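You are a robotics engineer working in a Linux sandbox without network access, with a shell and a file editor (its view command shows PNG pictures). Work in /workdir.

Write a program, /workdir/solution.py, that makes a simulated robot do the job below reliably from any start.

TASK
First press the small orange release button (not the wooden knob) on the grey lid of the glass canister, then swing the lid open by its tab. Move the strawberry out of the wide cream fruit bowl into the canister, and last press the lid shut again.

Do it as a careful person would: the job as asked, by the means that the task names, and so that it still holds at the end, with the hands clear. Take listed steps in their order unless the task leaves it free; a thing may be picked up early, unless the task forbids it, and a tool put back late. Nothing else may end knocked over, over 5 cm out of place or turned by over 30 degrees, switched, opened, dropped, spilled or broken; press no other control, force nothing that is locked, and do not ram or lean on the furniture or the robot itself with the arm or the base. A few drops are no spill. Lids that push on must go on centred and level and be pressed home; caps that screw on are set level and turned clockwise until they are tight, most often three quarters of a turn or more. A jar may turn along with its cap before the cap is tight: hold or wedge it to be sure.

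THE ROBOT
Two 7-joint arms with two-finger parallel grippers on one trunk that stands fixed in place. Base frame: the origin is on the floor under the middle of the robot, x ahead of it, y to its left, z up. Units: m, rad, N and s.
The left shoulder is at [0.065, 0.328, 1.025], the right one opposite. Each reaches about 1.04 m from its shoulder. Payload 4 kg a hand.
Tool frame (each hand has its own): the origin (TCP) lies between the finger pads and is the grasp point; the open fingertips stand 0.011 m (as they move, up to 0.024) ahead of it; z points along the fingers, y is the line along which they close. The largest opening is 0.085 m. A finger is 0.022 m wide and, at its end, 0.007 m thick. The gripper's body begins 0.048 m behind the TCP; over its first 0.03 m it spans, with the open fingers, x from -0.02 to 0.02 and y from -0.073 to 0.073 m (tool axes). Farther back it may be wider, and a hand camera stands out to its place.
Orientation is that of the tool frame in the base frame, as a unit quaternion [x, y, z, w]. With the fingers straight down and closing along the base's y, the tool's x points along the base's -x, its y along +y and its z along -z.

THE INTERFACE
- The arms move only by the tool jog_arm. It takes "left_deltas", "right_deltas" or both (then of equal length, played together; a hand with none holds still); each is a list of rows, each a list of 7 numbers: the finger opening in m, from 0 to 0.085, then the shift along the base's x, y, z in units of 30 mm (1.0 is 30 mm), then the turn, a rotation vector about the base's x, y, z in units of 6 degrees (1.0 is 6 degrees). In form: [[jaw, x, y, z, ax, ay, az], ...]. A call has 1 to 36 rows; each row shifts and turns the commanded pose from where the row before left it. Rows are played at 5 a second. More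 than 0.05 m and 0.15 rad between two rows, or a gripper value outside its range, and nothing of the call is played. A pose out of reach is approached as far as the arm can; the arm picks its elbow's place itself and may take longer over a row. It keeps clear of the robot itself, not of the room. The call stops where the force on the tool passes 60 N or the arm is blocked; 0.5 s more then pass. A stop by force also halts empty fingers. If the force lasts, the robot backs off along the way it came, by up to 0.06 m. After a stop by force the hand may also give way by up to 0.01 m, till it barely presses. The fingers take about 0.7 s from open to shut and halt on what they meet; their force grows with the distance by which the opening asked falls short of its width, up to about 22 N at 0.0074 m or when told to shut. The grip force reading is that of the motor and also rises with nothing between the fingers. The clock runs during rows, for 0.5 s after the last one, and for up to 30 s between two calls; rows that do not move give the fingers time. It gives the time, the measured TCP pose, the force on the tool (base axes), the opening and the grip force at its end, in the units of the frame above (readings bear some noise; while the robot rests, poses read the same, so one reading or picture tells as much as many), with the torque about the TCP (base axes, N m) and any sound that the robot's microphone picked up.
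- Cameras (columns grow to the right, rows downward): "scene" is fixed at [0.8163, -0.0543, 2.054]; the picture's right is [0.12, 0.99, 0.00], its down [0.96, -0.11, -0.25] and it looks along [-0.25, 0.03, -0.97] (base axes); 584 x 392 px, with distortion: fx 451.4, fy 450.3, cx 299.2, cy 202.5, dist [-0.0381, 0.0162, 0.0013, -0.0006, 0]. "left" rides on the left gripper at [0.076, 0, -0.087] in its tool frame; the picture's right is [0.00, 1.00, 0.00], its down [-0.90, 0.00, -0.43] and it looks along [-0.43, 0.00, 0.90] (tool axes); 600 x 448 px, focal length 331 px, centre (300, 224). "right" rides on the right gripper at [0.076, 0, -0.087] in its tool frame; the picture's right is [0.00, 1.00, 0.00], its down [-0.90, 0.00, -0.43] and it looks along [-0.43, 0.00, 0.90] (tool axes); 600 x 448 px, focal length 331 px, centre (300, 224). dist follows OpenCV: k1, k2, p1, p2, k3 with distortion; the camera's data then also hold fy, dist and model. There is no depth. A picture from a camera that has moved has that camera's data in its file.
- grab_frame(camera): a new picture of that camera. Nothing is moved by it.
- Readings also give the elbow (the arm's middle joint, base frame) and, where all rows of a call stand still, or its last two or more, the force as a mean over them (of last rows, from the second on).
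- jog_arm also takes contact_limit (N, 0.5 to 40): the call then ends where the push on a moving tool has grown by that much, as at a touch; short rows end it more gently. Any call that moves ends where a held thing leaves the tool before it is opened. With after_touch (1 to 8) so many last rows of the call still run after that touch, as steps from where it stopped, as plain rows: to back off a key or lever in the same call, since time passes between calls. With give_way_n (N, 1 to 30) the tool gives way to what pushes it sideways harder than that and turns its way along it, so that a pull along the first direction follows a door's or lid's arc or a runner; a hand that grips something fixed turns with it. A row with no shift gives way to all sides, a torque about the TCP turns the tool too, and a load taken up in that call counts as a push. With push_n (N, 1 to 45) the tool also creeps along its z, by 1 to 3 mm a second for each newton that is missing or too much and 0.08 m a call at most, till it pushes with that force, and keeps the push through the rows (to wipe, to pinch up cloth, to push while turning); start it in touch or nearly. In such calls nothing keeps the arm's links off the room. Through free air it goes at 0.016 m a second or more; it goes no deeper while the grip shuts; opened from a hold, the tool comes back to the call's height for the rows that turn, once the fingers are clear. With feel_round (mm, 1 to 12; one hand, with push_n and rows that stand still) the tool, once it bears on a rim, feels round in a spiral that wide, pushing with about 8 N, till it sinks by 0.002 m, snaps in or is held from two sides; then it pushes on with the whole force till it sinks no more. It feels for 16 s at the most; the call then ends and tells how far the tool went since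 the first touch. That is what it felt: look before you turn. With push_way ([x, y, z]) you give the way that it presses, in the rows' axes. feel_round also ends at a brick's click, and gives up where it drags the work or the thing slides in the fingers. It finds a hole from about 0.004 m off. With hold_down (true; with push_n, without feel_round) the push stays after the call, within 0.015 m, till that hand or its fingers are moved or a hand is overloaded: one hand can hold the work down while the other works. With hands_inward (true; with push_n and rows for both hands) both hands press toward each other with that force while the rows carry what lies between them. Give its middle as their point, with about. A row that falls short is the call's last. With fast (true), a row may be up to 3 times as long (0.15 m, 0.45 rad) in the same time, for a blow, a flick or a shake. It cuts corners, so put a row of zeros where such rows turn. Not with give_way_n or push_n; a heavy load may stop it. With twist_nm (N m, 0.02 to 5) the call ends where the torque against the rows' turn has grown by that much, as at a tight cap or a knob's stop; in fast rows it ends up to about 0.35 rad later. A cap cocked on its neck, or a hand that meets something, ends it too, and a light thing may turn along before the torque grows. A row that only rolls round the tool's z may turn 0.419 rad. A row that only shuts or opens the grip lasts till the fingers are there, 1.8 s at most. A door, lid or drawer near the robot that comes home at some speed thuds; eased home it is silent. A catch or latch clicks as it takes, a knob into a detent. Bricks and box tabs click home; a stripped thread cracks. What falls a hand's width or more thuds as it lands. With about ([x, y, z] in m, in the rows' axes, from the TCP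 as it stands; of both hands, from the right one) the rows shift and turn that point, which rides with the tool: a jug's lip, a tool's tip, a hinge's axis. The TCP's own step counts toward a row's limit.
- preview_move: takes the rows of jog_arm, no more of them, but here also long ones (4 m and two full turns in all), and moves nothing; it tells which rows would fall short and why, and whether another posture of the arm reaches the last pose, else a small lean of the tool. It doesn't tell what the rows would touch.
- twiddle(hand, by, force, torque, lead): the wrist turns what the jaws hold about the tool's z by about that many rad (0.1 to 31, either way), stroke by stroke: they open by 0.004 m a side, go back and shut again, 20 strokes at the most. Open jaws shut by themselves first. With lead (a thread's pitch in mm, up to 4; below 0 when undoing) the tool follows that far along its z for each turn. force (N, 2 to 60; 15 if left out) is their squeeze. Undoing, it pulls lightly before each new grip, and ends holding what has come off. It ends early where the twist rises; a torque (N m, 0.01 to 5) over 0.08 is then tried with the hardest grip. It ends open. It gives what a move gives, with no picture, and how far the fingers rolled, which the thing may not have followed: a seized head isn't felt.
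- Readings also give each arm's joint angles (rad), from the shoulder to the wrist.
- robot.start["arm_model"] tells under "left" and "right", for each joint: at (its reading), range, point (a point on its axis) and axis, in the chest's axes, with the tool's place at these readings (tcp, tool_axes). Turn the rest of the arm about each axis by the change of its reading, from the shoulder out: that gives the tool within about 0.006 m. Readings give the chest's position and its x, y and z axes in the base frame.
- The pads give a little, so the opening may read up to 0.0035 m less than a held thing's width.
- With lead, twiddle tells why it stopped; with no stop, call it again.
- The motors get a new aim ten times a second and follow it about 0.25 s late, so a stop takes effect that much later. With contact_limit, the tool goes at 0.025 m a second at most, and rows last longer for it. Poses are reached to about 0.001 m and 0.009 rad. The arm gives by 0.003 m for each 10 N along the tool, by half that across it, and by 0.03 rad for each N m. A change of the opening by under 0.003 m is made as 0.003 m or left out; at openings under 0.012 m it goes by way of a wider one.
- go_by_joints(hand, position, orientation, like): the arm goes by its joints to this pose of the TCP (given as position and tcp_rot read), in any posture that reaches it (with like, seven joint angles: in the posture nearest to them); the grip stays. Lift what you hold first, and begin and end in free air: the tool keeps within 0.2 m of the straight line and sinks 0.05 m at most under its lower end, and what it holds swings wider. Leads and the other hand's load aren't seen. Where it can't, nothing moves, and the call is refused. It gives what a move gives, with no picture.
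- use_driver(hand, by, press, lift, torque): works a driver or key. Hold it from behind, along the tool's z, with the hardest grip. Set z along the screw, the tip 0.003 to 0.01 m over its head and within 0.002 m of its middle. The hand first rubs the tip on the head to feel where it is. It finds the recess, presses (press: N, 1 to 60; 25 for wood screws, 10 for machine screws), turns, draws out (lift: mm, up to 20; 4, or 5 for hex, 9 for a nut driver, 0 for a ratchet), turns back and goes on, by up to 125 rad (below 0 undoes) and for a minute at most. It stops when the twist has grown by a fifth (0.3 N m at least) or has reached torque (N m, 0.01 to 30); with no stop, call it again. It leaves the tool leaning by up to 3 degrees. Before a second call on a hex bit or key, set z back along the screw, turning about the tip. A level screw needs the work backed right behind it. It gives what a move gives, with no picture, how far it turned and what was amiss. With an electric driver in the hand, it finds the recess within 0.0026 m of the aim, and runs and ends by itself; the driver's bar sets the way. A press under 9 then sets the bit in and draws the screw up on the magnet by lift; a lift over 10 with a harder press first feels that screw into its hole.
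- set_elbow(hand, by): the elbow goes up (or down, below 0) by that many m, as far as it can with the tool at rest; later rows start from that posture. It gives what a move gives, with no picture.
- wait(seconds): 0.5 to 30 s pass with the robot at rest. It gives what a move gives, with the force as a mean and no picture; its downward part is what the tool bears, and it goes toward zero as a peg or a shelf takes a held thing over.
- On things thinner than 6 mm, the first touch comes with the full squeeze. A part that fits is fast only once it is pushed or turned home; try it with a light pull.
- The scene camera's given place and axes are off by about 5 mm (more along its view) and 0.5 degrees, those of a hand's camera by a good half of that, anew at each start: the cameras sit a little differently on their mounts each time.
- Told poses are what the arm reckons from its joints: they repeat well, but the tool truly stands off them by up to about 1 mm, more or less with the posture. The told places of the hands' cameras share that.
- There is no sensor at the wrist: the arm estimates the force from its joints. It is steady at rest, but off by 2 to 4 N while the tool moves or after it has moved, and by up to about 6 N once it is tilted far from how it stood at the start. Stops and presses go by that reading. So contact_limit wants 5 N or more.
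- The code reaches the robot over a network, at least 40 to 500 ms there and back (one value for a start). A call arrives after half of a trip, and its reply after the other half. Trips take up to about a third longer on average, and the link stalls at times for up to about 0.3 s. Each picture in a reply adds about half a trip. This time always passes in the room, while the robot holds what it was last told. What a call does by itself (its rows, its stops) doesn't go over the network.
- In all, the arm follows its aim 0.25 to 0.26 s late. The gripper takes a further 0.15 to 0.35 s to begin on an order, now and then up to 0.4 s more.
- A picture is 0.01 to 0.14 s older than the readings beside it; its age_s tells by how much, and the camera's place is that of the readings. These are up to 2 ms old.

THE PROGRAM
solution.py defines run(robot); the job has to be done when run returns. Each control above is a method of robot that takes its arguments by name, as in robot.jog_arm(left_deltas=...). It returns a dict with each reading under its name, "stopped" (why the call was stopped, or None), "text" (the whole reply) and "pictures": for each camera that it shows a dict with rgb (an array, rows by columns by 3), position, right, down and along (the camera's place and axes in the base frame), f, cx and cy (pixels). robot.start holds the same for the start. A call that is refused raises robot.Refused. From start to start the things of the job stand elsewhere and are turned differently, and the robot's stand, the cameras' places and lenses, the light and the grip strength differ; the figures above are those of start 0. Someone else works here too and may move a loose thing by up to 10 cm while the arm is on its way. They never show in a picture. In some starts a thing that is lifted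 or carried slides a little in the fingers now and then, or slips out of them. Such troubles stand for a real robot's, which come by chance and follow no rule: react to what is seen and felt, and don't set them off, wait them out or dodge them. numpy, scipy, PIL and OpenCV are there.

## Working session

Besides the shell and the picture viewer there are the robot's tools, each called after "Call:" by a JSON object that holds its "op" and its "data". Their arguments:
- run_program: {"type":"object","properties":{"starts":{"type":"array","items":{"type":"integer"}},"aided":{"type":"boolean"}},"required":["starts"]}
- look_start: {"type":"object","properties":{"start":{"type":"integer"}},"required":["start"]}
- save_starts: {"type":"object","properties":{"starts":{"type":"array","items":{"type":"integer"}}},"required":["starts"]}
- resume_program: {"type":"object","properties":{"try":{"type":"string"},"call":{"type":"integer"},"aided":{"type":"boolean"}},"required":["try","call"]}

Start 0 reads:
clock: 0.0
left_position: [0.3735, 0.3352, 1.1293]
left_tcp_rot: [0.0, 1.0, 0.0, 0.0]
left_wrist_force: [0.0, 0.0, 0.0]
left_torque: [0.0, 0.0, 0.0]
left_gripper_width: 0.0851
left_finger_force: 0.1
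left_joint angles: [1.972, -0.658, 1.107, 1.618, 0.597, 1.81, 2.335]
left_elbow: [0.167, 0.559, 1.361]
right_position: [0.3738, -0.3359, 1.1295]
right_tcp_rot: [0.001, 1.0, 0.0, 0.0]
right_wrist_force: [0.0, 0.0, 0.0]
right_torque: [0.0, 0.0, 0.0]
right_gripper_width: 0.0851
right_finger_force: 0.0
right_joint angles: [2.007, -0.698, 1.075, 1.618, 0.628, 1.843, 2.283]
right_elbow: [0.1799, -0.568, 1.3508]
chest position: [0.0002, 0.0, 1.0247]
chest axes: [[1.0, 0.0, 0.0], [0.0, 1.0, 0.0], [0.0, 0.0, 1.0]]
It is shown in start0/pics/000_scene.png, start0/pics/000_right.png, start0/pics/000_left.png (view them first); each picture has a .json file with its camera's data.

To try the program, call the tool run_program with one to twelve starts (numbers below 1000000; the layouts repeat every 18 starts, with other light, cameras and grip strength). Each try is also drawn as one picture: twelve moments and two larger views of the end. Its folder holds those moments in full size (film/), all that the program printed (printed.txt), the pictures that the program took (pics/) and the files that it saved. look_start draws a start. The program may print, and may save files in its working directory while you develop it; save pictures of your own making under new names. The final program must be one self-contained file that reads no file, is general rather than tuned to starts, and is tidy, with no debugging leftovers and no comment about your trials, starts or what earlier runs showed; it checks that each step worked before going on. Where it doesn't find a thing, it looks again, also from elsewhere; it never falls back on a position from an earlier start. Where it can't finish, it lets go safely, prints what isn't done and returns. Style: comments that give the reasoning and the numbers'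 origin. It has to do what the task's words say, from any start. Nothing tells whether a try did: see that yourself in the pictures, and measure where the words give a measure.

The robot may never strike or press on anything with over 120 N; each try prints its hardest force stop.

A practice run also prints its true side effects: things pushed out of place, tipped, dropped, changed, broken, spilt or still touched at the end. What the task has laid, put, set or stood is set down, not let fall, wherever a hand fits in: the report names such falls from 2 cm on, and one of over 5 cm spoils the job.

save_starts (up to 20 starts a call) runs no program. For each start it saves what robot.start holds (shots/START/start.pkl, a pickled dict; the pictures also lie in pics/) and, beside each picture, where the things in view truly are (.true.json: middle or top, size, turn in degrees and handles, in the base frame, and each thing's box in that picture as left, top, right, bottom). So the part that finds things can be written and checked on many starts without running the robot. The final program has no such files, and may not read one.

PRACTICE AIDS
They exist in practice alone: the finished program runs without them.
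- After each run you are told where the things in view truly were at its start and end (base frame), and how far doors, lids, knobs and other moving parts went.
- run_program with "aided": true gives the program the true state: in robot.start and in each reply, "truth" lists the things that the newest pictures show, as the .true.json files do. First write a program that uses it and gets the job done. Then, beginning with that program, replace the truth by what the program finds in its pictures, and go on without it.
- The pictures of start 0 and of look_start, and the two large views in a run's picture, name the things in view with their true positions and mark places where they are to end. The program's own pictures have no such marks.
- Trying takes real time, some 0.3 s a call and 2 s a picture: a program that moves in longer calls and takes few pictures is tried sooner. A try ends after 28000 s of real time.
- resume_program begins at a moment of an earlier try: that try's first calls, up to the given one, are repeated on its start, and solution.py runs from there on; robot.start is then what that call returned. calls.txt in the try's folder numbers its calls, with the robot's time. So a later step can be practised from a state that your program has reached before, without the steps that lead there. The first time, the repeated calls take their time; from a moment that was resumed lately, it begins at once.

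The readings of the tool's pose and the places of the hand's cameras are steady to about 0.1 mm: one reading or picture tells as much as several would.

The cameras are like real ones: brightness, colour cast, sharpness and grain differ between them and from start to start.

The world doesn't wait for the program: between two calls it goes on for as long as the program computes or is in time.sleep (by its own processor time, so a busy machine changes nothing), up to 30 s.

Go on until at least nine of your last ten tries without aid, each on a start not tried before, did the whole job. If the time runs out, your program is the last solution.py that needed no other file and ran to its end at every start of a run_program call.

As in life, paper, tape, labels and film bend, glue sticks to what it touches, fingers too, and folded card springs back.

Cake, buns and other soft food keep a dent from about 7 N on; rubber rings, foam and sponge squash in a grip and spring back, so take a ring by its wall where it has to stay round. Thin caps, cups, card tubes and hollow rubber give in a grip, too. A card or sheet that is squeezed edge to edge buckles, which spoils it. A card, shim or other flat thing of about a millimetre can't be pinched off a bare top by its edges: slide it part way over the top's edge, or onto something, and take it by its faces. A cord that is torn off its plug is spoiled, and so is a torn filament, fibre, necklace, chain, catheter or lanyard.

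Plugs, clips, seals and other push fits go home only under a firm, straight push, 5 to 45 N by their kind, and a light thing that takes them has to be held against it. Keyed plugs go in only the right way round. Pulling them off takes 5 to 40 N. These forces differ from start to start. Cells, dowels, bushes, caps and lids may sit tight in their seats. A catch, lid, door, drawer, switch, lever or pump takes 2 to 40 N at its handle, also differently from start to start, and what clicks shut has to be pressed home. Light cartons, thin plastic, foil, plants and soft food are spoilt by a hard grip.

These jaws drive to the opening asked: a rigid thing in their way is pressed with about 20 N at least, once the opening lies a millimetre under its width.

```bash
cd /workdir; ls -laR . | head -50; cat start0/pics/*.json; nproc; python3 -c "import numpy, scipy, cv2, PIL; print(numpy.__version__, scipy.__version__, cv2.__version__, PIL.__version__)"; python3 --version
```

```text
.:
total 16
drwxr-xr-x  4 agent agent 4096 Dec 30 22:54 .
drwxr-xr-x 22 root  root  4096 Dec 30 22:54 ..
drwxr-xr-x  2 agent agent 4096 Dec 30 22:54 pics
drwxr-xr-x  3 agent agent 4096 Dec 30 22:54 start0

./pics:
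total 8
drwxr-xr-x 2 agent agent 4096 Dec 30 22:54 .
drwxr-xr-x 4 agent agent 4096 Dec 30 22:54 ..

./start0:
total 12
drwxr-xr-x 3 agent agent 4096 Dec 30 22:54 .
drwxr-xr-x 4 agent agent 4096 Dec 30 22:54 ..
drwxr-xr-x 2 agent agent 4096 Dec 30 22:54 pics

./start0/pics:
total 1064
drwxr-xr-x 2 agent agent   4096 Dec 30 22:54 .
drwxr-xr-x 3 agent agent   4096 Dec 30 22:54 ..
-rw-r--r-- 1 agent agent    193 Jan  1  1970 000_left.json
-rw-r--r-- 1 agent agent 391278 Jan  1  1970 000_left.png
-rw-r--r-- 1 agent agent    195 Jan  1  1970 000_right.json
-rw-r--r-- 1 agent agent 314351 Jan  1  1970 000_right.png
-rw-r--r-- 1 agent agent    274 Jan  1  1970 000_scene.json
-rw-r--r-- 1 agent agent 357308 Jan  1  1970 000_scene.png
{"position": [0.2984, 0.3354, 1.2167], "right": [0.0013, 1.0, 0.002], "down": [0.9027, -0.002, 0.4301], "along": [0.4301, 0.0012, -0.9027], "f": 330.9, "cx": 300.0, "cy": 224.0, "age_s": 0.039}{"position": [0.2966, -0.3349, 1.2155], "right": [0.0025, 1.0, 0.0019], "down": [0.9026, -0.0031, 0.4305], "along": [0.4305, 0.0006, -0.9026], "f": 330.9, "cx": 300.0, "cy": 224.0, "age_s": 0.02}{"position": [0.8163, -0.0543, 2.054], "right": [0.116, 0.9933, 0.0], "down": [0.9624, -0.1124, -0.2471], "along": [-0.2455, 0.0287, -0.969], "f": 451.4, "cx": 299.2, "cy": 202.5, "fy": 450.3, "dist": [-0.0381, 0.0162, 0.0013, -0.0006, 0], "model": "radial", "age_s": 0.048}2
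2.3.5 1.16.1 4.12.0 12.3.0
Python 3.13.15
```

View /workdir/start0/pics/000_scene.png

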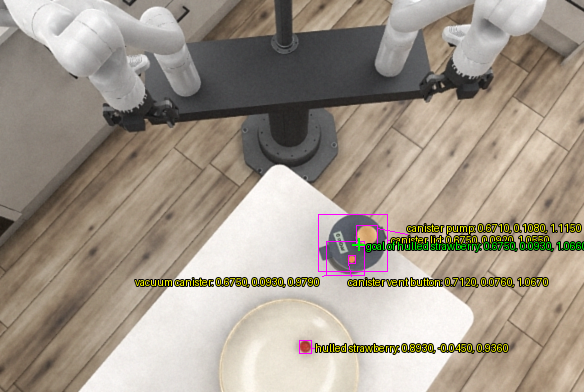

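View /workdir/start0/pics/000_right.png

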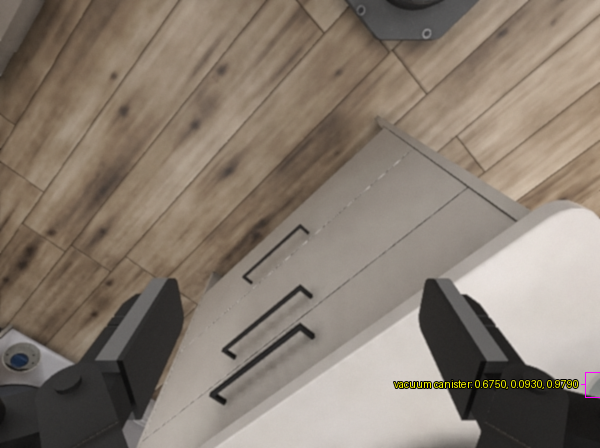

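View /workdir/start0/pics/000_left.png

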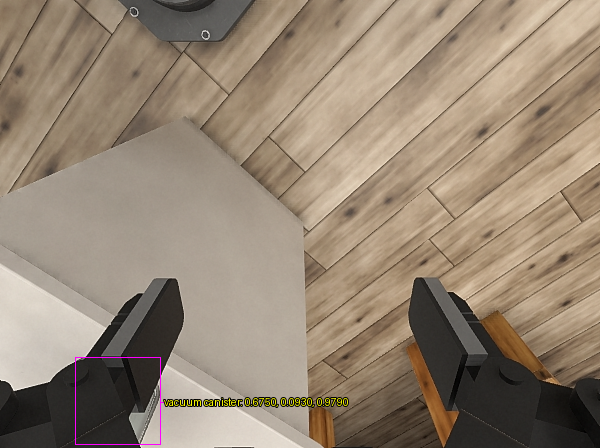

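Call:
{"op": "save_starts", "data": {"starts": [0,1,2,3,4,5,6,7,8,9,10,11,12,13,14,15,16,17]}}

```text
shots/0: start.pkl, pics/000_scene.true.json, pics/000_right.true.json, pics/000_left.true.json
shots/1: start.pkl, pics/000_scene.true.json, pics/000_right.true.json, pics/000_left.true.json
shots/2: start.pkl, pics/000_scene.true.json, pics/000_right.true.json, pics/000_left.true.json
shots/3: start.pkl, pics/000_scene.true.json, pics/000_right.true.json, pics/000_left.true.json
shots/4: start.pkl, pics/000_scene.true.json, pics/000_right.true.json, pics/000_left.true.json
shots/5: start.pkl, pics/000_scene.true.json, pics/000_right.true.json, pics/000_left.true.json
shots/6: start.pkl, pics/000_scene.true.json, pics/000_right.true.json, pics/000_left.true.json
shots/7: start.pkl, pics/000_scene.true.json, pics/000_right.true.json, pics/000_left.true.json
shots/8: start.pkl, pics/000_scene.true.json, pics/000_right.true.json, pics/000_left.true.json
shots/9: start.pkl, pics/000_scene.true.json, pics/000_right.true.json, pics/000_left.true.json
shots/10: start.pkl, pics/000_scene.true.json, pics/000_right.true.json, pics/000_left.true.json
shots/11: start.pkl, pics/000_scene.true.json, pics/000_right.true.json, pics/000_left.true.json
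shots/12: start.pkl, pics/000_scene.true.json, pics/000_right.true.json, pics/000_left.true.json
shots/13: start.pkl, pics/000_scene.true.json, pics/000_right.true.json, pics/000_left.true.json
shots/14: start.pkl, pics/000_scene.true.json, pics/000_right.true.json, pics/000_left.true.json
shots/15: start.pkl, pics/000_scene.true.json, pics/000_right.true.json, pics/000_left.true.json
shots/16: start.pkl, pics/000_scene.true.json, pics/000_right.true.json, pics/000_left.true.json
shots/17: start.pkl, pics/000_scene.true.json, pics/000_right.true.json, pics/000_left.true.json
```

```bash
cd /workdir; ls -R . | head -60
```

```text
.:
pics
shots
start0

./pics:

./shots:
0
1
10
11
12
13
14
15
16
17
2
3
4
5
6
7
8
9

./shots/0:
pics
start.pkl

./shots/0/pics:
000_left.json
000_left.png
000_left.true.json
000_right.json
000_right.png
000_right.true.json
000_scene.json
000_scene.png
000_scene.true.json

./shots/1:
pics
start.pkl

./shots/1/pics:
000_left.json
000_left.png
000_left.true.json
000_right.json
000_right.png
000_right.true.json
000_scene.json
000_scene.png
000_scene.true.json

./shots/10:
pics
start.pkl
```

```bash
cd /workdir; cat shots/0/pics/000_scene.true.json; echo; python3 -c "
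import pickle
d=pickle.load(open('shots/0/start.pkl','rb'))
for k,v in d.items():
    if k=='pictures':
        for c,p in v.items(): print(c,{a:(b if a!='rgb' else b.shape) for a,b in p.items()})
    else: print(k,':',v)
"
```

```text
{"time_s": 0.0, "things": [{"name": "canister vent button", "centre": [0.712, 0.076, 1.067], "handles": [[0.712, 0.076, 1.069]], "moves": "slides", "axis": [0.0, 0.0, -1.0], "now": -0.0, "shut_open": [0.0, 0.003], "box": [348, 255, 355, 263]}, {"name": "canister lid", "centre": [0.675, 0.092, 1.055], "handles": [[0.691, 0.018, 1.055]], "moves": "turns", "axis": [-0.98, -0.22, 0.0], "pivot": [0.66, 0.158, 1.053], "now": -0.0, "shut_open": [0.0, 100.0], "box": [318, 214, 387, 271]}, {"name": "hulled strawberry", "centre": [0.893, -0.045, 0.936], "size": [0.029, 0.029, 0.033], "yaw": -135.0, "tilt": 0, "foot_top_z": [0.92, 0.953], "box": [299, 340, 311, 353]}, {"name": "vacuum canister", "centre": [0.675, 0.093, 0.979], "size": [0.12, 0.118, 0.13], "yaw": 12.0, "tilt": 0, "foot_top_z": [0.914, 1.044], "box": [326, 241, 364, 275]}, {"name": "canister pump", "centre": [0.671, 0.108, 1.115], "handles": [[0.671, 0.108, 1.121]], "moves": "slides", "axis": [0.0, 0.0, -1.0], "now": -0.0, "shut_open": [0.0, 0.028], "box": [356, 225, 377, 246]}]}
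stopped : None
text : clock: 0.0
left_position: [0.3735, 0.3352, 1.1293]
left_tcp_rot: [0.0, 1.0, 0.0, 0.0]
left_wrist_force: [0.0, 0.0, 0.0]
left_torque: [0.0, 0.0, 0.0]
left_gripper_width: 0.0851
left_finger_force: 0.1
left_joint angles: [1.972, -0.658, 1.107, 1.618, 0.597, 1.81, 2.335]
left_elbow: [0.167, 0.559, 1.361]
right_position: [0.3738, -0.3359, 1.1295]
right_tcp_rot: [0.001, 1.0, 0.0, 0.0]
right_wrist_force: [0.0, 0.0, 0.0]
right_torque: [0.0, 0.0, 0.0]
right_gripper_width: 0.0851
right_finger_force: 0.0
right_joint angles: [2.007, -0.698, 1.075, 1.618, 0.628, 1.843, 2.283]
right_elbow: [0.1799, -0.568, 1.3508]
chest position: [0.0002, 0.0, 1.0247]
chest axes: [[1.0, 0.0, 0.0], [0.0, 1.0, 0.0], [0.0, 0.0, 1.0]]
clock : 0.0
left_position : [0.3735, 0.3352, 1.1293]
left_tcp_rot : [0.0, 1.0, 0.0, 0.0]
left_wrist_force : [0.0, 0.0, 0.0]
left_torque : [0.0, 0.0, 0.0]
left_gripper_width : 0.0851
left_finger_force : 0.1
left_joint angles : [1.972, -0.658, 1.107, 1.618, 0.597, 1.81, 2.335]
left_elbow : [0.167, 0.559, 1.361]
right_position : [0.3738, -0.3359, 1.1295]
right_tcp_rot : [0.001, 1.0, 0.0, 0.0]
right_wrist_force : [0.0, 0.0, 0.0]
right_torque : [0.0, 0.0, 0.0]
right_gripper_width : 0.0851
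right_finger_force : 0.0
right_joint angles : [2.007, -0.698, 1.075, 1.618, 0.628, 1.843, 2.283]
right_elbow : [0.1799, -0.568, 1.3508]
chest position : [0.0002, 0.0, 1.0247]
chest axes : [[1.0, 0.0, 0.0], [0.0, 1.0, 0.0], [0.0, 0.0, 1.0]]
scene {'position': array([ 0.8163, -0.0543,  2.054 ]), 'right': array([0.116 , 0.9933, 0.    ]), 'down': array([ 0.9624, -0.1124, -0.2471]), 'along': array([-0.2455,  0.0287, -0.969 ]), 'f': 451.4, 'cx': 299.2, 'cy': 202.5, 'fy': 450.3, 'dist': array([-0.0381,  0.0162,  0.0013, -0.0006,  0.    ]), 'model': 'radial', 'age_s': 0.048, 'rgb': (392, 584, 3)}
right {'position': array([ 0.2966, -0.3349,  1.2155]), 'right': array([0.0025, 1.    , 0.0019]), 'down': array([ 0.9026, -0.0031,  0.4305]), 'along': array([ 4.305e-01,  6.000e-04, -9.026e-01]), 'f': 330.9, 'cx': 300.0, 'cy': 224.0, 'age_s': 0.02, 'rgb': (448, 600, 3)}
left {'position': array([0.2984, 0.3354, 1.2167]), 'right': array([0.0013, 1.    , 0.002 ]), 'down': array([ 0.9027, -0.002 ,  0.4301]), 'along': array([ 0.4301,  0.0012, -0.9027]), 'f': 330.9, 'cx': 300.0, 'cy': 224.0, 'age_s': 0.039, 'rgb': (448, 600, 3)}
arm_model : {'left': {'at': [1.97205, -0.65764, 1.10584, 1.61862, 0.59708, 1.80956, 2.33508], 'range': [[-3.05433, 3.05433], [-2.19911, 2.19911], [-3.05433, 3.05433], [0.03491, 2.53073], [-3.05433, 3.05433], [-2.04204, 2.04204], [-3.05433, 3.05433]], 'point': [[0.06, 0.33, -0.1284], [0.0649, 0.3279, 0.0], [0.121, 0.4438, 0.1665], [0.1669, 0.5591, 0.3365], [0.3026, 0.4098, 0.3891], [0.3736, 0.3353, 0.4141], [0.3734, 0.3353, 0.2467]], 'axis': [[0.0, 0.0, -1.0], [0.9206, -0.3906, 0.0], [0.2388, 0.5627, 0.7914], [0.6891, 0.4761, -0.5464], [0.672, -0.7019, 0.2359], [0.7223, 0.6916, 0.0], [-0.0003, 0.0004, -1.0]], 'slides': [False, False, False, False, False, False, False],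 'tcp': [0.3734, 0.3353, 0.1046], 'tool_axes': [[-1.0, 0.0006, 0.0004], [0.0006, 1.0, 0.0004], [-0.0003, 0.0004, -1.0]]}, 'right': {'at': [2.00695, -0.69813, 1.07582, 1.61809, 0.62779, 1.84272, 2.28237], 'range': [[-3.05433, 3.05433], [-2.19911, 2.19911], [-3.05433, 3.05433], [0.03491, 2.53073], [-3.05433, 3.05433], [-2.04204, 2.04204], [-3.05433, 3.05433]], 'point': [[0.06, -0.33, -0.1284], [0.0649, -0.3277, 0.0], [0.1278, -0.4476, 0.1612], [0.1804, -0.5675, 0.3259], [0.3072, -0.4131, 0.3856], [0.3738, -0.3359, 0.414], [0.3737, -0.3357, 0.2466]], 'axis': [[0.0, 0.0, 1.0], [-0.9064, -0.4225, 0.0], [-0.2716, 0.5826, -0.7661], [-0.7153, 0.4103, 0.5656], [-0.6303, -0.7283, -0.2688], [-0.7561, 0.6544, -0.0002], [-0.0003, -0.0001, 1.0]], 'slides': [False, False, False, False, False, False, False], 'tcp': [0.3738, -0.3357, 0.1045], 'tool_axes': [[-1.0, 0.0018, -0.0003], [0.0018, 1.0, 0.0001], [0.0003, 0.0001, -1.0]]}}
```

```bash
cd /workdir; mkdir -p dev; python3 -c "
from PIL import Image, ImageDraw
for k in range(2):
    W=Image.new('RGB',(584*3,392*3))
    for i in range(9):
        s=k*9+i
        im=Image.open(f'shots/{s}/pics/000_scene.png').convert('RGB')
        ImageDraw.Draw(im).text((5,5),str(s),fill=(255,0,0))
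        W.paste(im,((i%3)*584,(i//3)*392))
    W.save(f'dev/m{k}.png')
"
```

```text
(no output)
```

View /workdir/dev/m0.png

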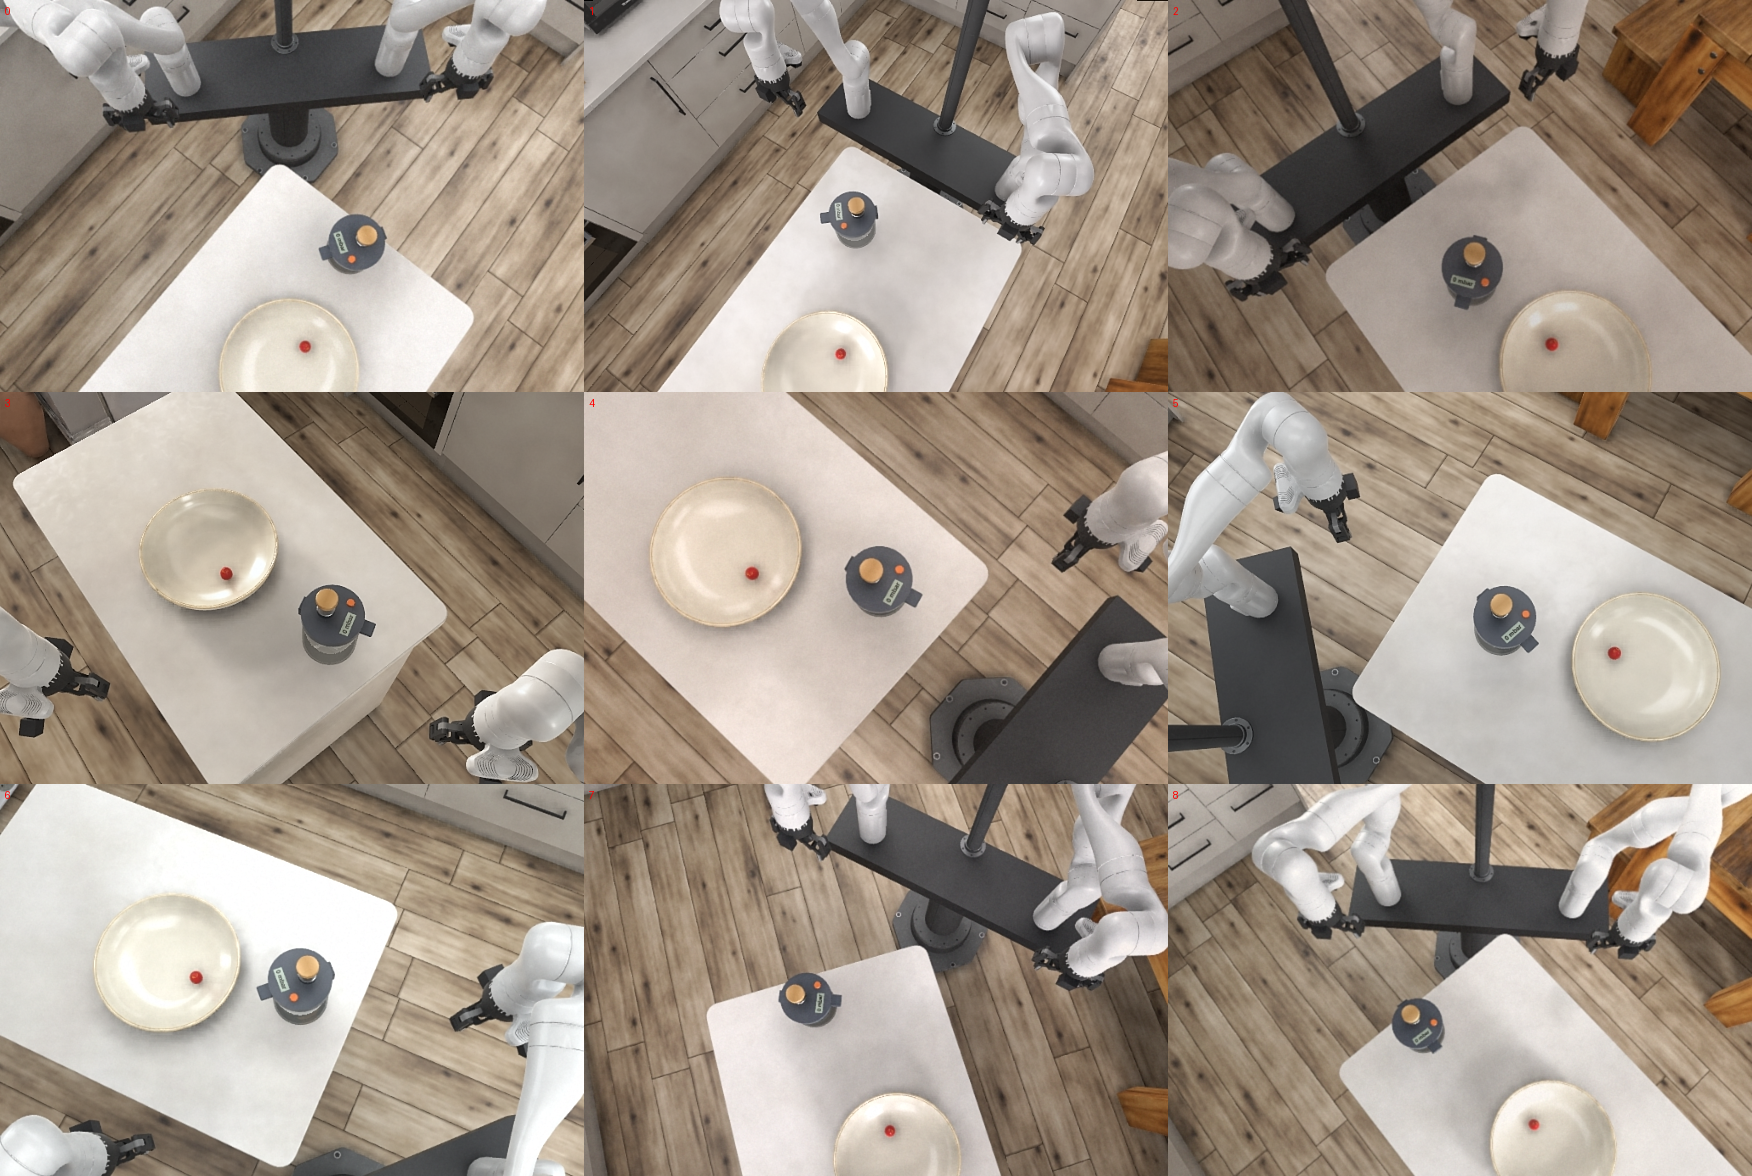

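View /workdir/dev/m1.png

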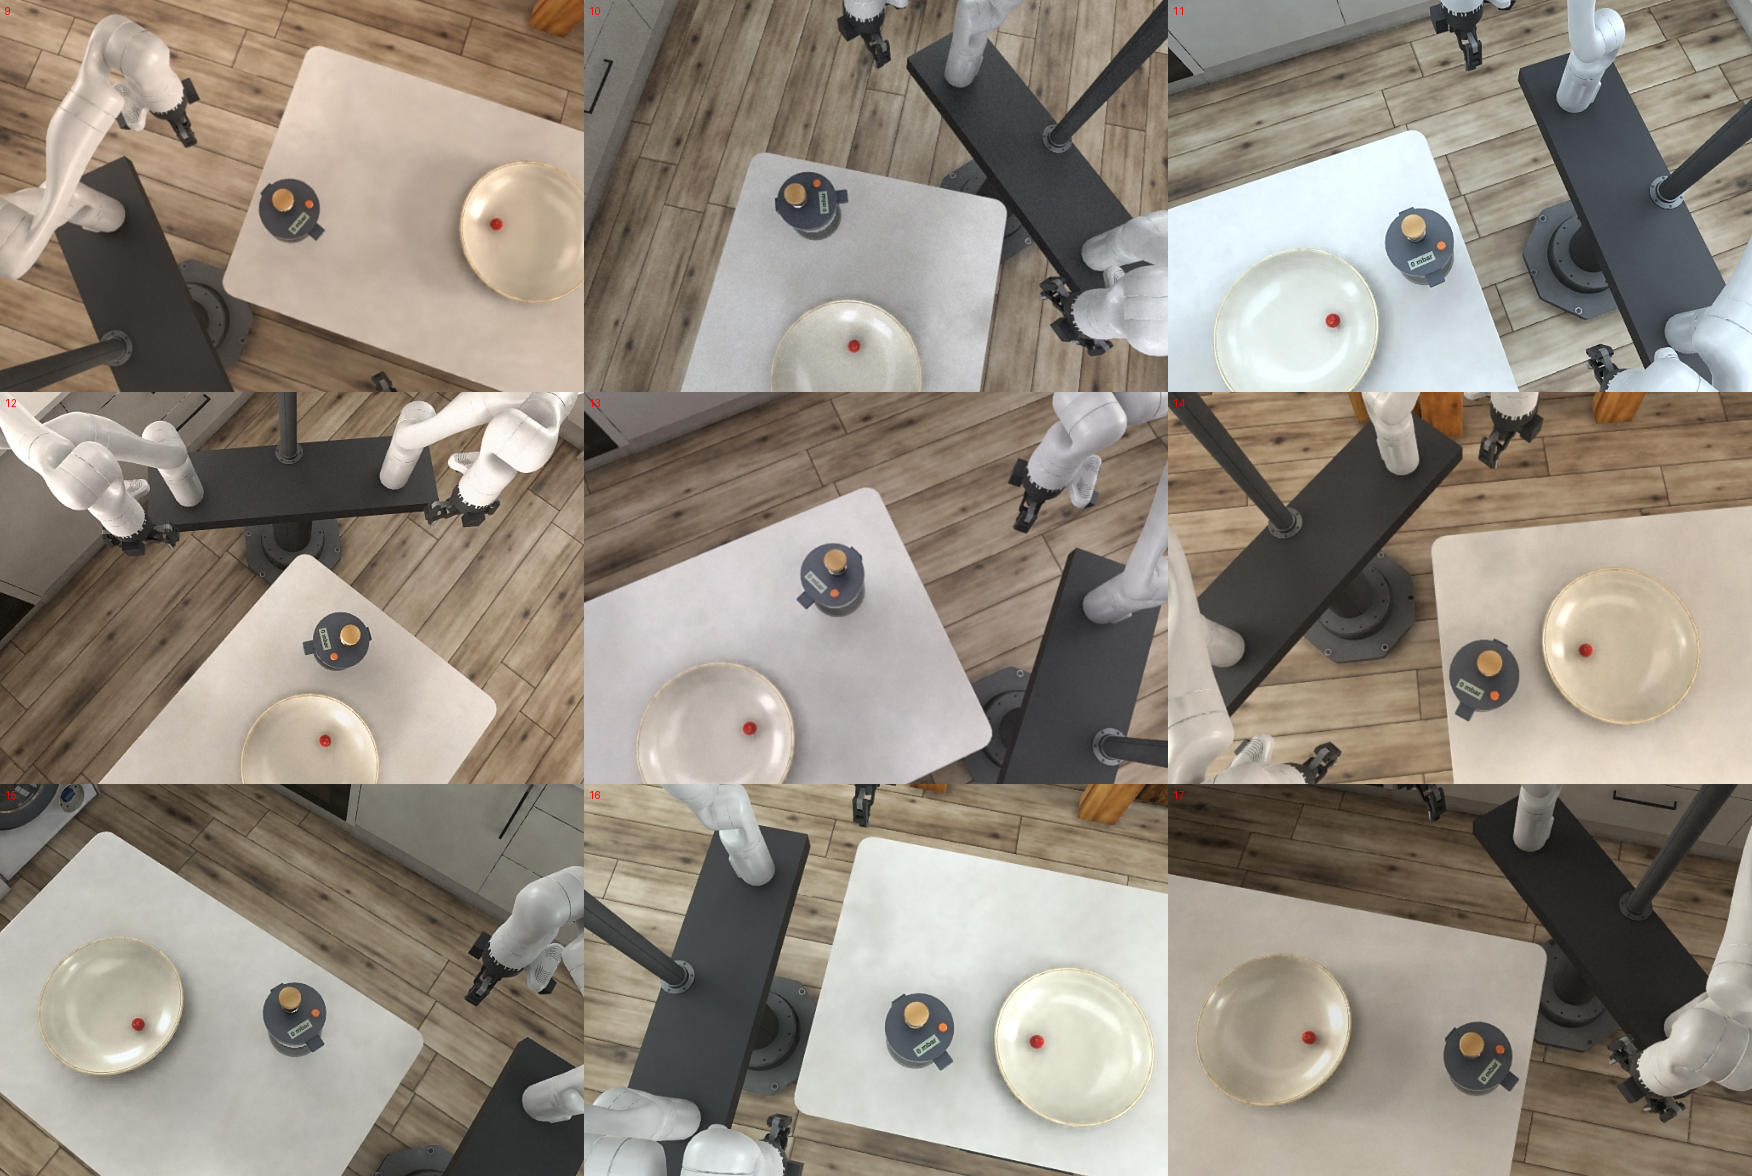

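```bash
cd /workdir; cat > dev/tab.py <<'E'
import json,pickle,numpy as np,sys
for s in (list(map(int,sys.argv[1:])) or range(18)):
    T={t['name']:t for t in json.load(open(f'shots/{s}/pics/000_scene.true.json'))['things']}
    d=pickle.load(open(f'shots/{s}/start.pkl','rb'))
    lid=T['canister lid'];c=np.array(lid['centre']);tab=np.array(lid['handles'][0]);pv=np.array(lid['pivot'])
    u=(tab-pv)[:2];u/=np.linalg.norm(u);v=np.array([-u[1],u[0]])
    def loc(p): p=np.array(p)-c; return np.round([p[:2]@u,p[:2]@v,p[2]],3)
    b=T['hulled strawberry']
    print(s,'lid',c,'tabdir',round(np.degrees(np.arctan2(u[1],u[0]))),'tab',loc(tab),'piv',loc(pv),'btn',loc(T['canister vent button']['handles'][0]),'pump',loc(T['canister pump']['handles'][0]),T['vacuum canister']['size'],T['vacuum canister']['foot_top_z'])
    print('    berry',b['centre'],b['size'],b['tilt'],'rel',loc(b['centre']),'L',d['left_position'],'R',d['right_position'],'chest',d['chest position'], [n for n in T if n not in('canister lid','canister vent button','hulled strawberry','vacuum canister','canister pump')], lid['shut_open'])
E
python3 dev/tab.py
```

```text
0 lid [0.675 0.092 1.055] tabdir -78 tab [ 0.076 -0.     0.   ] piv [-0.068 -0.    -0.002] btn [0.024 0.033 0.014] pump [-0.016 -0.     0.066] [0.12, 0.118, 0.13] [0.914, 1.044]
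    berry [0.893, -0.045, 0.936] [0.029, 0.029, 0.033] 0 rel [ 0.181  0.183 -0.119] L [0.3735, 0.3352, 1.1293] R [0.3738, -0.3359, 1.1295] chest [0.0002, 0.0, 1.0247] [] [0.0, 100.0]
1 lid [ 0.522 -0.015  1.055] tabdir -49 tab [0.076 0.    0.   ] piv [-0.067  0.    -0.002] btn [0.023 0.033 0.014] pump [-0.016 -0.     0.066] [0.12, 0.118, 0.13] [0.914, 1.044]
    berry [0.834, 0.15, 0.936] [0.029, 0.029, 0.033] 0 rel [ 0.08   0.344 -0.119] L [0.3736, 0.3355, 1.1292] R [0.3734, -0.3356, 1.1293] chest [0.0, -0.0001, 1.0249] [] [0.0, 100.0]
2 lid [ 0.577 -0.039  1.055] tabdir -55 tab [0.076 0.    0.   ] piv [-0.067  0.    -0.002] btn [0.023 0.033 0.014] pump [-0.016 -0.001  0.066] [0.12, 0.118, 0.13] [0.914, 1.044]
    berry [0.8, 0.007, 0.936] [0.029, 0.029, 0.033] 0 rel [ 0.092  0.208 -0.119] L [0.3736, 0.3351, 1.1291] R [0.3737, -0.3354, 1.1295] chest [-0.0001, -0.0, 1.0247] [] [0.0, 100.0]
3 lid [ 0.601 -0.092  1.055] tabdir -106 tab [0.076 0.001 0.   ] piv [-0.067  0.001 -0.002] btn [0.024 0.034 0.014] pump [-0.016  0.001  0.066] [0.12, 0.118, 0.13] [0.914, 1.044]
    berry [0.728, 0.163, 0.936] [0.029, 0.029, 0.033] 0 rel [-0.28   0.052 -0.119] L [0.3737, 0.3355, 1.129] R [0.3737, -0.3356, 1.1293] chest [0.0001, -0.0001, 1.0248] [] [0.0, 100.0]
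4 lid [ 0.593 -0.06   1.055] tabdir -167 tab [0.076 0.    0.   ] piv [-0.067  0.    -0.002] btn [0.024 0.033 0.014] pump [-0.016  0.001  0.066] [0.12, 0.118, 0.13] [0.914, 1.044]
    berry [0.821, 0.1, 0.936] [0.029, 0.029, 0.033] 0 rel [-0.259 -0.103 -0.119] L [0.3738, 0.3353, 1.1295] R [0.3733, -0.3357, 1.1292] chest [-0.0001, -0.0001, 1.025] [] [0.0, 100.0]
5 lid [0.64  0.068 1.055] tabdir -63 tab [0.076 0.    0.   ] piv [-0.066  0.    -0.002] btn [0.025 0.033 0.014] pump [-0.016  0.     0.066] [0.12, 0.118, 0.13] [0.914, 1.044]
    berry [0.87, -0.049, 0.936] [0.029, 0.029, 0.033] 0 rel [ 0.209  0.151 -0.119] L [0.3743, 0.3363, 1.1292] R [0.4984, -0.3355, 1.1293] chest [-0.0, 0.0001, 1.0246] [] [0.0, 100.0]
6 lid [ 0.575 -0.063  1.055] tabdir 89 tab [0.076 0.    0.   ] piv [-0.067  0.    -0.002] btn [0.024 0.033 0.014] pump [-0.016 -0.     0.066] [0.12, 0.118, 0.13] [0.914, 1.044]
    berry [0.701, 0.135, 0.936] [0.029, 0.029, 0.033] 0 rel [ 0.2   -0.123 -0.119] L [0.3734, 0.336, 1.1295] R [0.3739, -0.336, 1.1295] chest [0.0001, 0.0001, 1.0248] ['stoneware fruit bowl'] [0.0, 100.0]
7 lid [ 0.69  -0.161  1.055] tabdir 114 tab [ 0.076 -0.     0.   ] piv [-0.067 -0.    -0.002] btn [0.024 0.032 0.014] pump [-0.017 -0.     0.066] [0.12, 0.118, 0.13] [0.914, 1.044]
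    berry [0.885, 0.175, 0.936] [0.029, 0.029, 0.033] 0 rel [ 0.23  -0.313 -0.119] L [0.3734, 0.3354, 1.1292] R [0.3728, -0.336, 1.1295] chest [-0.0001, -0.0, 1.0248] [] [0.0, 100.0]
8 lid [ 0.576 -0.127  1.055] tabdir 42 tab [0.076 0.    0.   ] piv [-0.067  0.    -0.002] btn [0.023 0.033 0.014] pump [-0.016 -0.     0.066] [0.12, 0.118, 0.13] [0.914, 1.044]
    berry [0.801, 0.189, 0.936] [0.029, 0.029, 0.033] 0 rel [ 0.379  0.083 -0.119] L [0.3734, 0.3357, 1.1294] R [0.374, -0.3356, 1.1294] chest [-0.0, 0.0, 1.0248] [] [0.0, 100.0]
9 lid [0.493 0.087 1.055] tabdir -66 tab [ 0.076 -0.     0.   ] piv [-0.067 -0.    -0.002] btn [0.024 0.032 0.014] pump [-0.016 -0.001  0.066] [0.12, 0.118, 0.13] [0.914, 1.044]
    berry [0.913, -0.135, 0.936] [0.029, 0.029, 0.033] 0 rel [ 0.371  0.297 -0.119] L [0.3736, 0.3352, 1.1294] R [0.4994, -0.3348, 1.1295] chest [-0.0, -0.0, 1.0251] [] [0.0, 100.0]
10 lid [ 0.654 -0.133  1.055] tabdir 155 tab [ 0.076 -0.     0.   ] piv [-0.066 -0.    -0.002] btn [0.024 0.033 0.014] pump [-0.015 -0.001  0.066] [0.12, 0.118, 0.13] [0.914, 1.044]
    berry [0.737, 0.171, 0.936] [0.029, 0.029, 0.033] 0 rel [ 0.055 -0.31  -0.119] L [0.3735, 0.3358, 1.1289] R [0.3736, -0.3348, 1.1293] chest [0.0001, -0.0001, 1.0247] [] [0.0, 100.0]
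11 lid [ 0.573 -0.012  1.055] tabdir 94 tab [0.076 0.    0.   ] piv [-0.067  0.    -0.002] btn [0.025 0.033 0.014] pump [-0.016  0.     0.066] [0.12, 0.118, 0.13] [0.914, 1.044]
    berry [0.789, 0.05, 0.936] [0.029, 0.029, 0.033] 0 rel [ 0.045 -0.22  -0.119] L [0.3736, 0.3357, 1.1292] R [0.3734, -0.3355, 1.1292] chest [-0.0001, 0.0, 1.0248] [] [0.0, 100.0]
12 lid [0.612 0.063 1.055] tabdir -82 tab [ 0.076 -0.001  0.   ] piv [-0.068 -0.001 -0.002] btn [0.024 0.033 0.014] pump [-0.016  0.     0.066] [0.12, 0.118, 0.13] [0.914, 1.044]
    berry [0.835, 0.013, 0.936] [0.029, 0.029, 0.033] 0 rel [ 0.081  0.214 -0.119] L [0.3736, 0.3353, 1.1293] R [0.3743, -0.3351, 1.1292] chest [0.0001, -0.0001, 1.0249] [] [0.0, 100.0]
13 lid [ 0.679 -0.091  1.055] tabdir 66 tab [ 0.077 -0.     0.   ] piv [-0.067 -0.    -0.002] btn [0.024 0.032 0.014] pump [-0.016 -0.001  0.066] [0.12, 0.118, 0.13] [0.914, 1.044]
    berry [0.739, 0.251, 0.936] [0.029, 0.029, 0.033] 0 rel [ 0.337  0.084 -0.119] L [0.3741, 0.3357, 1.1295] R [0.3736, -0.3356, 1.1295] chest [0.0001, 0.0, 1.0247] [] [0.0, 100.0]
14 lid [ 0.603 -0.021  1.055] tabdir -79 tab [0.076 0.    0.   ] piv [-0.066  0.    -0.002] btn [0.024 0.033 0.014] pump [-0.015 -0.     0.066] [0.12, 0.118, 0.13] [0.914, 1.044]
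    berry [0.731, 0.165, 0.936] [0.029, 0.029, 0.033] 0 rel [-0.16   0.16  -0.119] L [0.3735, 0.3355, 1.1291] R [0.4988, -0.3353, 1.1288] chest [0.0001, -0.0001, 1.0248] [] [0.0, 100.0]
15 lid [ 0.639 -0.092  1.055] tabdir 159 tab [ 0.076 -0.     0.   ] piv [-0.066 -0.    -0.002] btn [0.024 0.032 0.014] pump [-0.016  0.     0.066] [0.12, 0.118, 0.13] [0.914, 1.044]
    berry [0.934, 0.1, 0.936] [0.029, 0.029, 0.033] 0 rel [-0.205 -0.286 -0.119] L [0.3738, 0.3352, 1.1295] R [0.374, -0.3354, 1.1295] chest [-0.0002, -0.0001, 1.0248] [] [0.0, 100.0]
16 lid [ 0.554 -0.062  1.055] tabdir -43 tab [ 0.076 -0.     0.   ] piv [-0.067 -0.    -0.002] btn [0.024 0.033 0.014] pump [-0.016 -0.     0.066] [0.12, 0.118, 0.13] [0.914, 1.044]
    berry [0.8, -0.014, 0.936] [0.029, 0.029, 0.033] 0 rel [ 0.146  0.204 -0.119] L [0.3738, 0.3354, 1.1294] R [0.3735, -0.3351, 1.1293] chest [-0.0001, -0.0001, 1.0248] [] [0.0, 100.0]
17 lid [0.558 0.147 1.055] tabdir 108 tab [0.076 0.    0.   ] piv [-0.067  0.    -0.002] btn [0.024 0.032 0.014] pump [-0.017  0.     0.066] [0.12, 0.118, 0.13] [0.914, 1.044]
    berry [0.821, -0.098, 0.936] [0.029, 0.029, 0.033] 0 rel [-0.313 -0.177 -0.119] L [0.3739, 0.3354, 1.1294] R [0.374, -0.3353, 1.1291] chest [-0.0, 0.0002, 1.0246] [] [0.0, 100.0]
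```

```bash
cd /workdir; grep -o '{"name": "stoneware[^}]*}' -r shots/*/pics/*.true.json | head; python3 - <<'E'
from PIL import Image
W=Image.new('RGB',(1500,1000))
for i,(s,x,y) in enumerate([(3,332,228),(6,298,200),(11,252,250),(13,247,190),(15,294,232),(16,334,245)]):
    im=Image.open(f'shots/{s}/pics/000_scene.png').convert('RGB').crop((x-55,y-55,x+55,y+55)).resize((500,500),Image.BICUBIC)
    W.paste(im,((i%3)*500,(i//3)*500))
W.save('dev/z.png')
E
```

```text
shots/6/pics/000_left.true.json:{"name": "stoneware fruit bowl", "centre": [0.743, 0.177, 0.948], "size": [0.316, 0.308, 0.067], "yaw": -45.0, "tilt": 0, "foot_top_z": [0.914, 0.981], "box": [145, 360, 295, 448]}
shots/6/pics/000_right.true.json:{"name": "stoneware fruit bowl", "centre": [0.743, 0.177, 0.948], "size": [0.316, 0.308, 0.067], "yaw": -45.0, "tilt": 0, "foot_top_z": [0.914, 0.981]}
shots/6/pics/000_scene.true.json:{"name": "stoneware fruit bowl", "centre": [0.743, 0.177, 0.948], "size": [0.316, 0.308, 0.067], "yaw": -45.0, "tilt": 0, "foot_top_z": [0.914, 0.981], "box": [93, 108, 240, 248]}
```

View /workdir/dev/z.png

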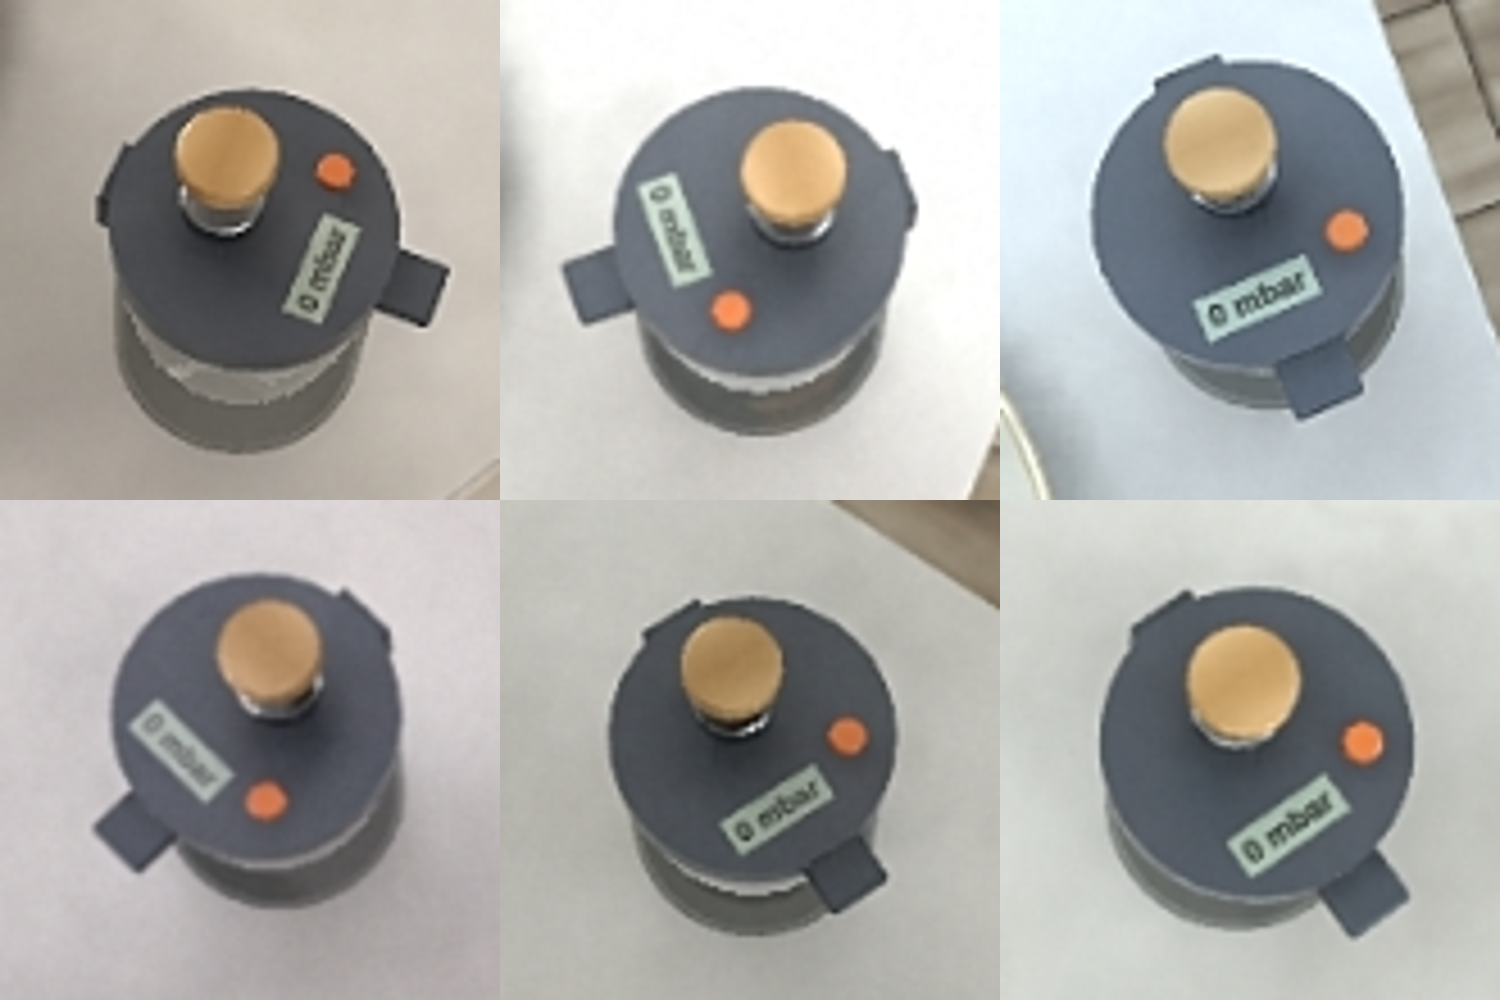

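```bash
cd /workdir; cat > dev/lib.py <<'E'
import numpy as np, pickle
from scipy.spatial.transform import Rotation as Rot

def unit(v):
    v=np.asarray(v,float); return v/np.linalg.norm(v)
def frame(z,y):
    z=unit(z); y=np.asarray(y,float); y=unit(y-z*(y@z)); return np.column_stack([np.cross(y,z),y,z])
UP=np.array([0,0,1.0])
class Arm:
    def __init__(s,robot,name):
        s.robot=robot; s.name=name; s.take(robot.start); s.jaw=0.085
    def take(s,r):
        s.r=r
        s.p=np.array(r[s.name+'_position']); s.R=Rot.from_quat(r[s.name+'_tcp_rot']).as_matrix()
        s.F=np.array(r[s.name+'_wrist_force']); s.w=r[s.name+'_gripper_width']; s.q=np.array(r[s.name+'_joint angles'])
        return r
    def path(s,poses,jaw=None,step=0.03,turn=0.12,**kw):
        if jaw is not None: s.jaw=jaw
        rows=[]; p,R=s.p,s.R
        for P,Q in poses:
            Q=R if Q is None else Q
            d=np.asarray(P)-p; w=Rot.from_matrix(Q@R.T).as_rotvec()
            n=max(1,int(np.ceil(max(np.linalg.norm(d)/step,np.linalg.norm(w)/turn))))
            rows+=[[s.jaw,*(d/n/0.03),*(np.degrees(w)/n/6)]]*n
            p,R=np.asarray(P),Q
        for i in range(0,len(rows),36):
            r=s.take(s.robot.jog_arm(**{s.name+'_deltas':[list(map(float,x)) for x in rows[i:i+36]]},**kw))
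            if r['stopped']: print('STOPPED',r['stopped']); break
        return r
    def move(s,P,Q=None,**kw): return s.path([(P,Q)],**kw)
    def joints(s,P,Q,like=None):
        kw={} if like is None else dict(like=list(map(float,like)))
        return s.take(s.robot.go_by_joints(hand=s.name,position=list(map(float,P)),orientation=list(map(float,Rot.from_matrix(Q).as_quat())),**kw))
    def grip(s,jaw,n=1):
        s.jaw=jaw
        return s.take(s.robot.jog_arm(**{s.name+'_deltas':[[jaw,0,0,0,0,0,0]]*n}))
def truth(r): return {t['name']:t for t in r['truth']}
E
cat > dev/e1.py <<'E'
def run(robot):
    print(robot.start['truth'])
    T=truth(robot.start)
    lid=T['canister lid'];c=np.array(lid['centre']);tab=np.array(lid['handles'][0]);pv=np.array(lid['pivot'])
    u=unit((tab-pv)*[1,1,0]); v=np.cross(UP,u)
    L=Arm(robot,'left'); Rr=Arm(robot,'right')
    D=frame(-UP,[0,1,0])
    r=L.move([0.40,0.33,1.25],D); print(r['text']); print(r.keys(), r['pictures'].keys())
    r=L.move(c+[-0.03,0,0.17],D); print(r['text'])
    r=robot.grab_frame(camera='left'); print(r.keys(), r['text'])
    L.grip(0.0); robot.grab_frame(camera='left'); print(L.r['text'])
    # side views
    for ang,zz in((70,0.05),(90,0.02)):
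        a=np.radians(ang)
        z=np.array([np.sin(a),0,-np.cos(a)])
        Q=frame(z,[0,-1,0])
        try:
            r=L.path([(L.p*[0,0,1]+[0.45,0.09,0],None)])
            r=L.joints(np.array([c[0]-0.17,c[1],c[2]+zz]),Q); print(r['text'])
            robot.grab_frame(camera='left')
        except robot.Refused as e: print('refused',e)
    L.move(L.p+[0,0.2,0.15])
    for P,z,y in ((c+u*0.2+UP*0.0,-u,v),(c+u*0.2+UP*0.0,-u,-v)):
        try:
            r=Rr.joints(P+UP*0.15-u*0.0,frame(z,y)); print(r['text'])
            Rr.move(P); robot.grab_frame(camera='right')
            Rr.move(P+UP*0.15)
        except robot.Refused as e: print('refused',e)
    robot.grab_frame(camera='scene')
E
cat dev/lib.py dev/e1.py > solution.py
```

```text
(no output)
```

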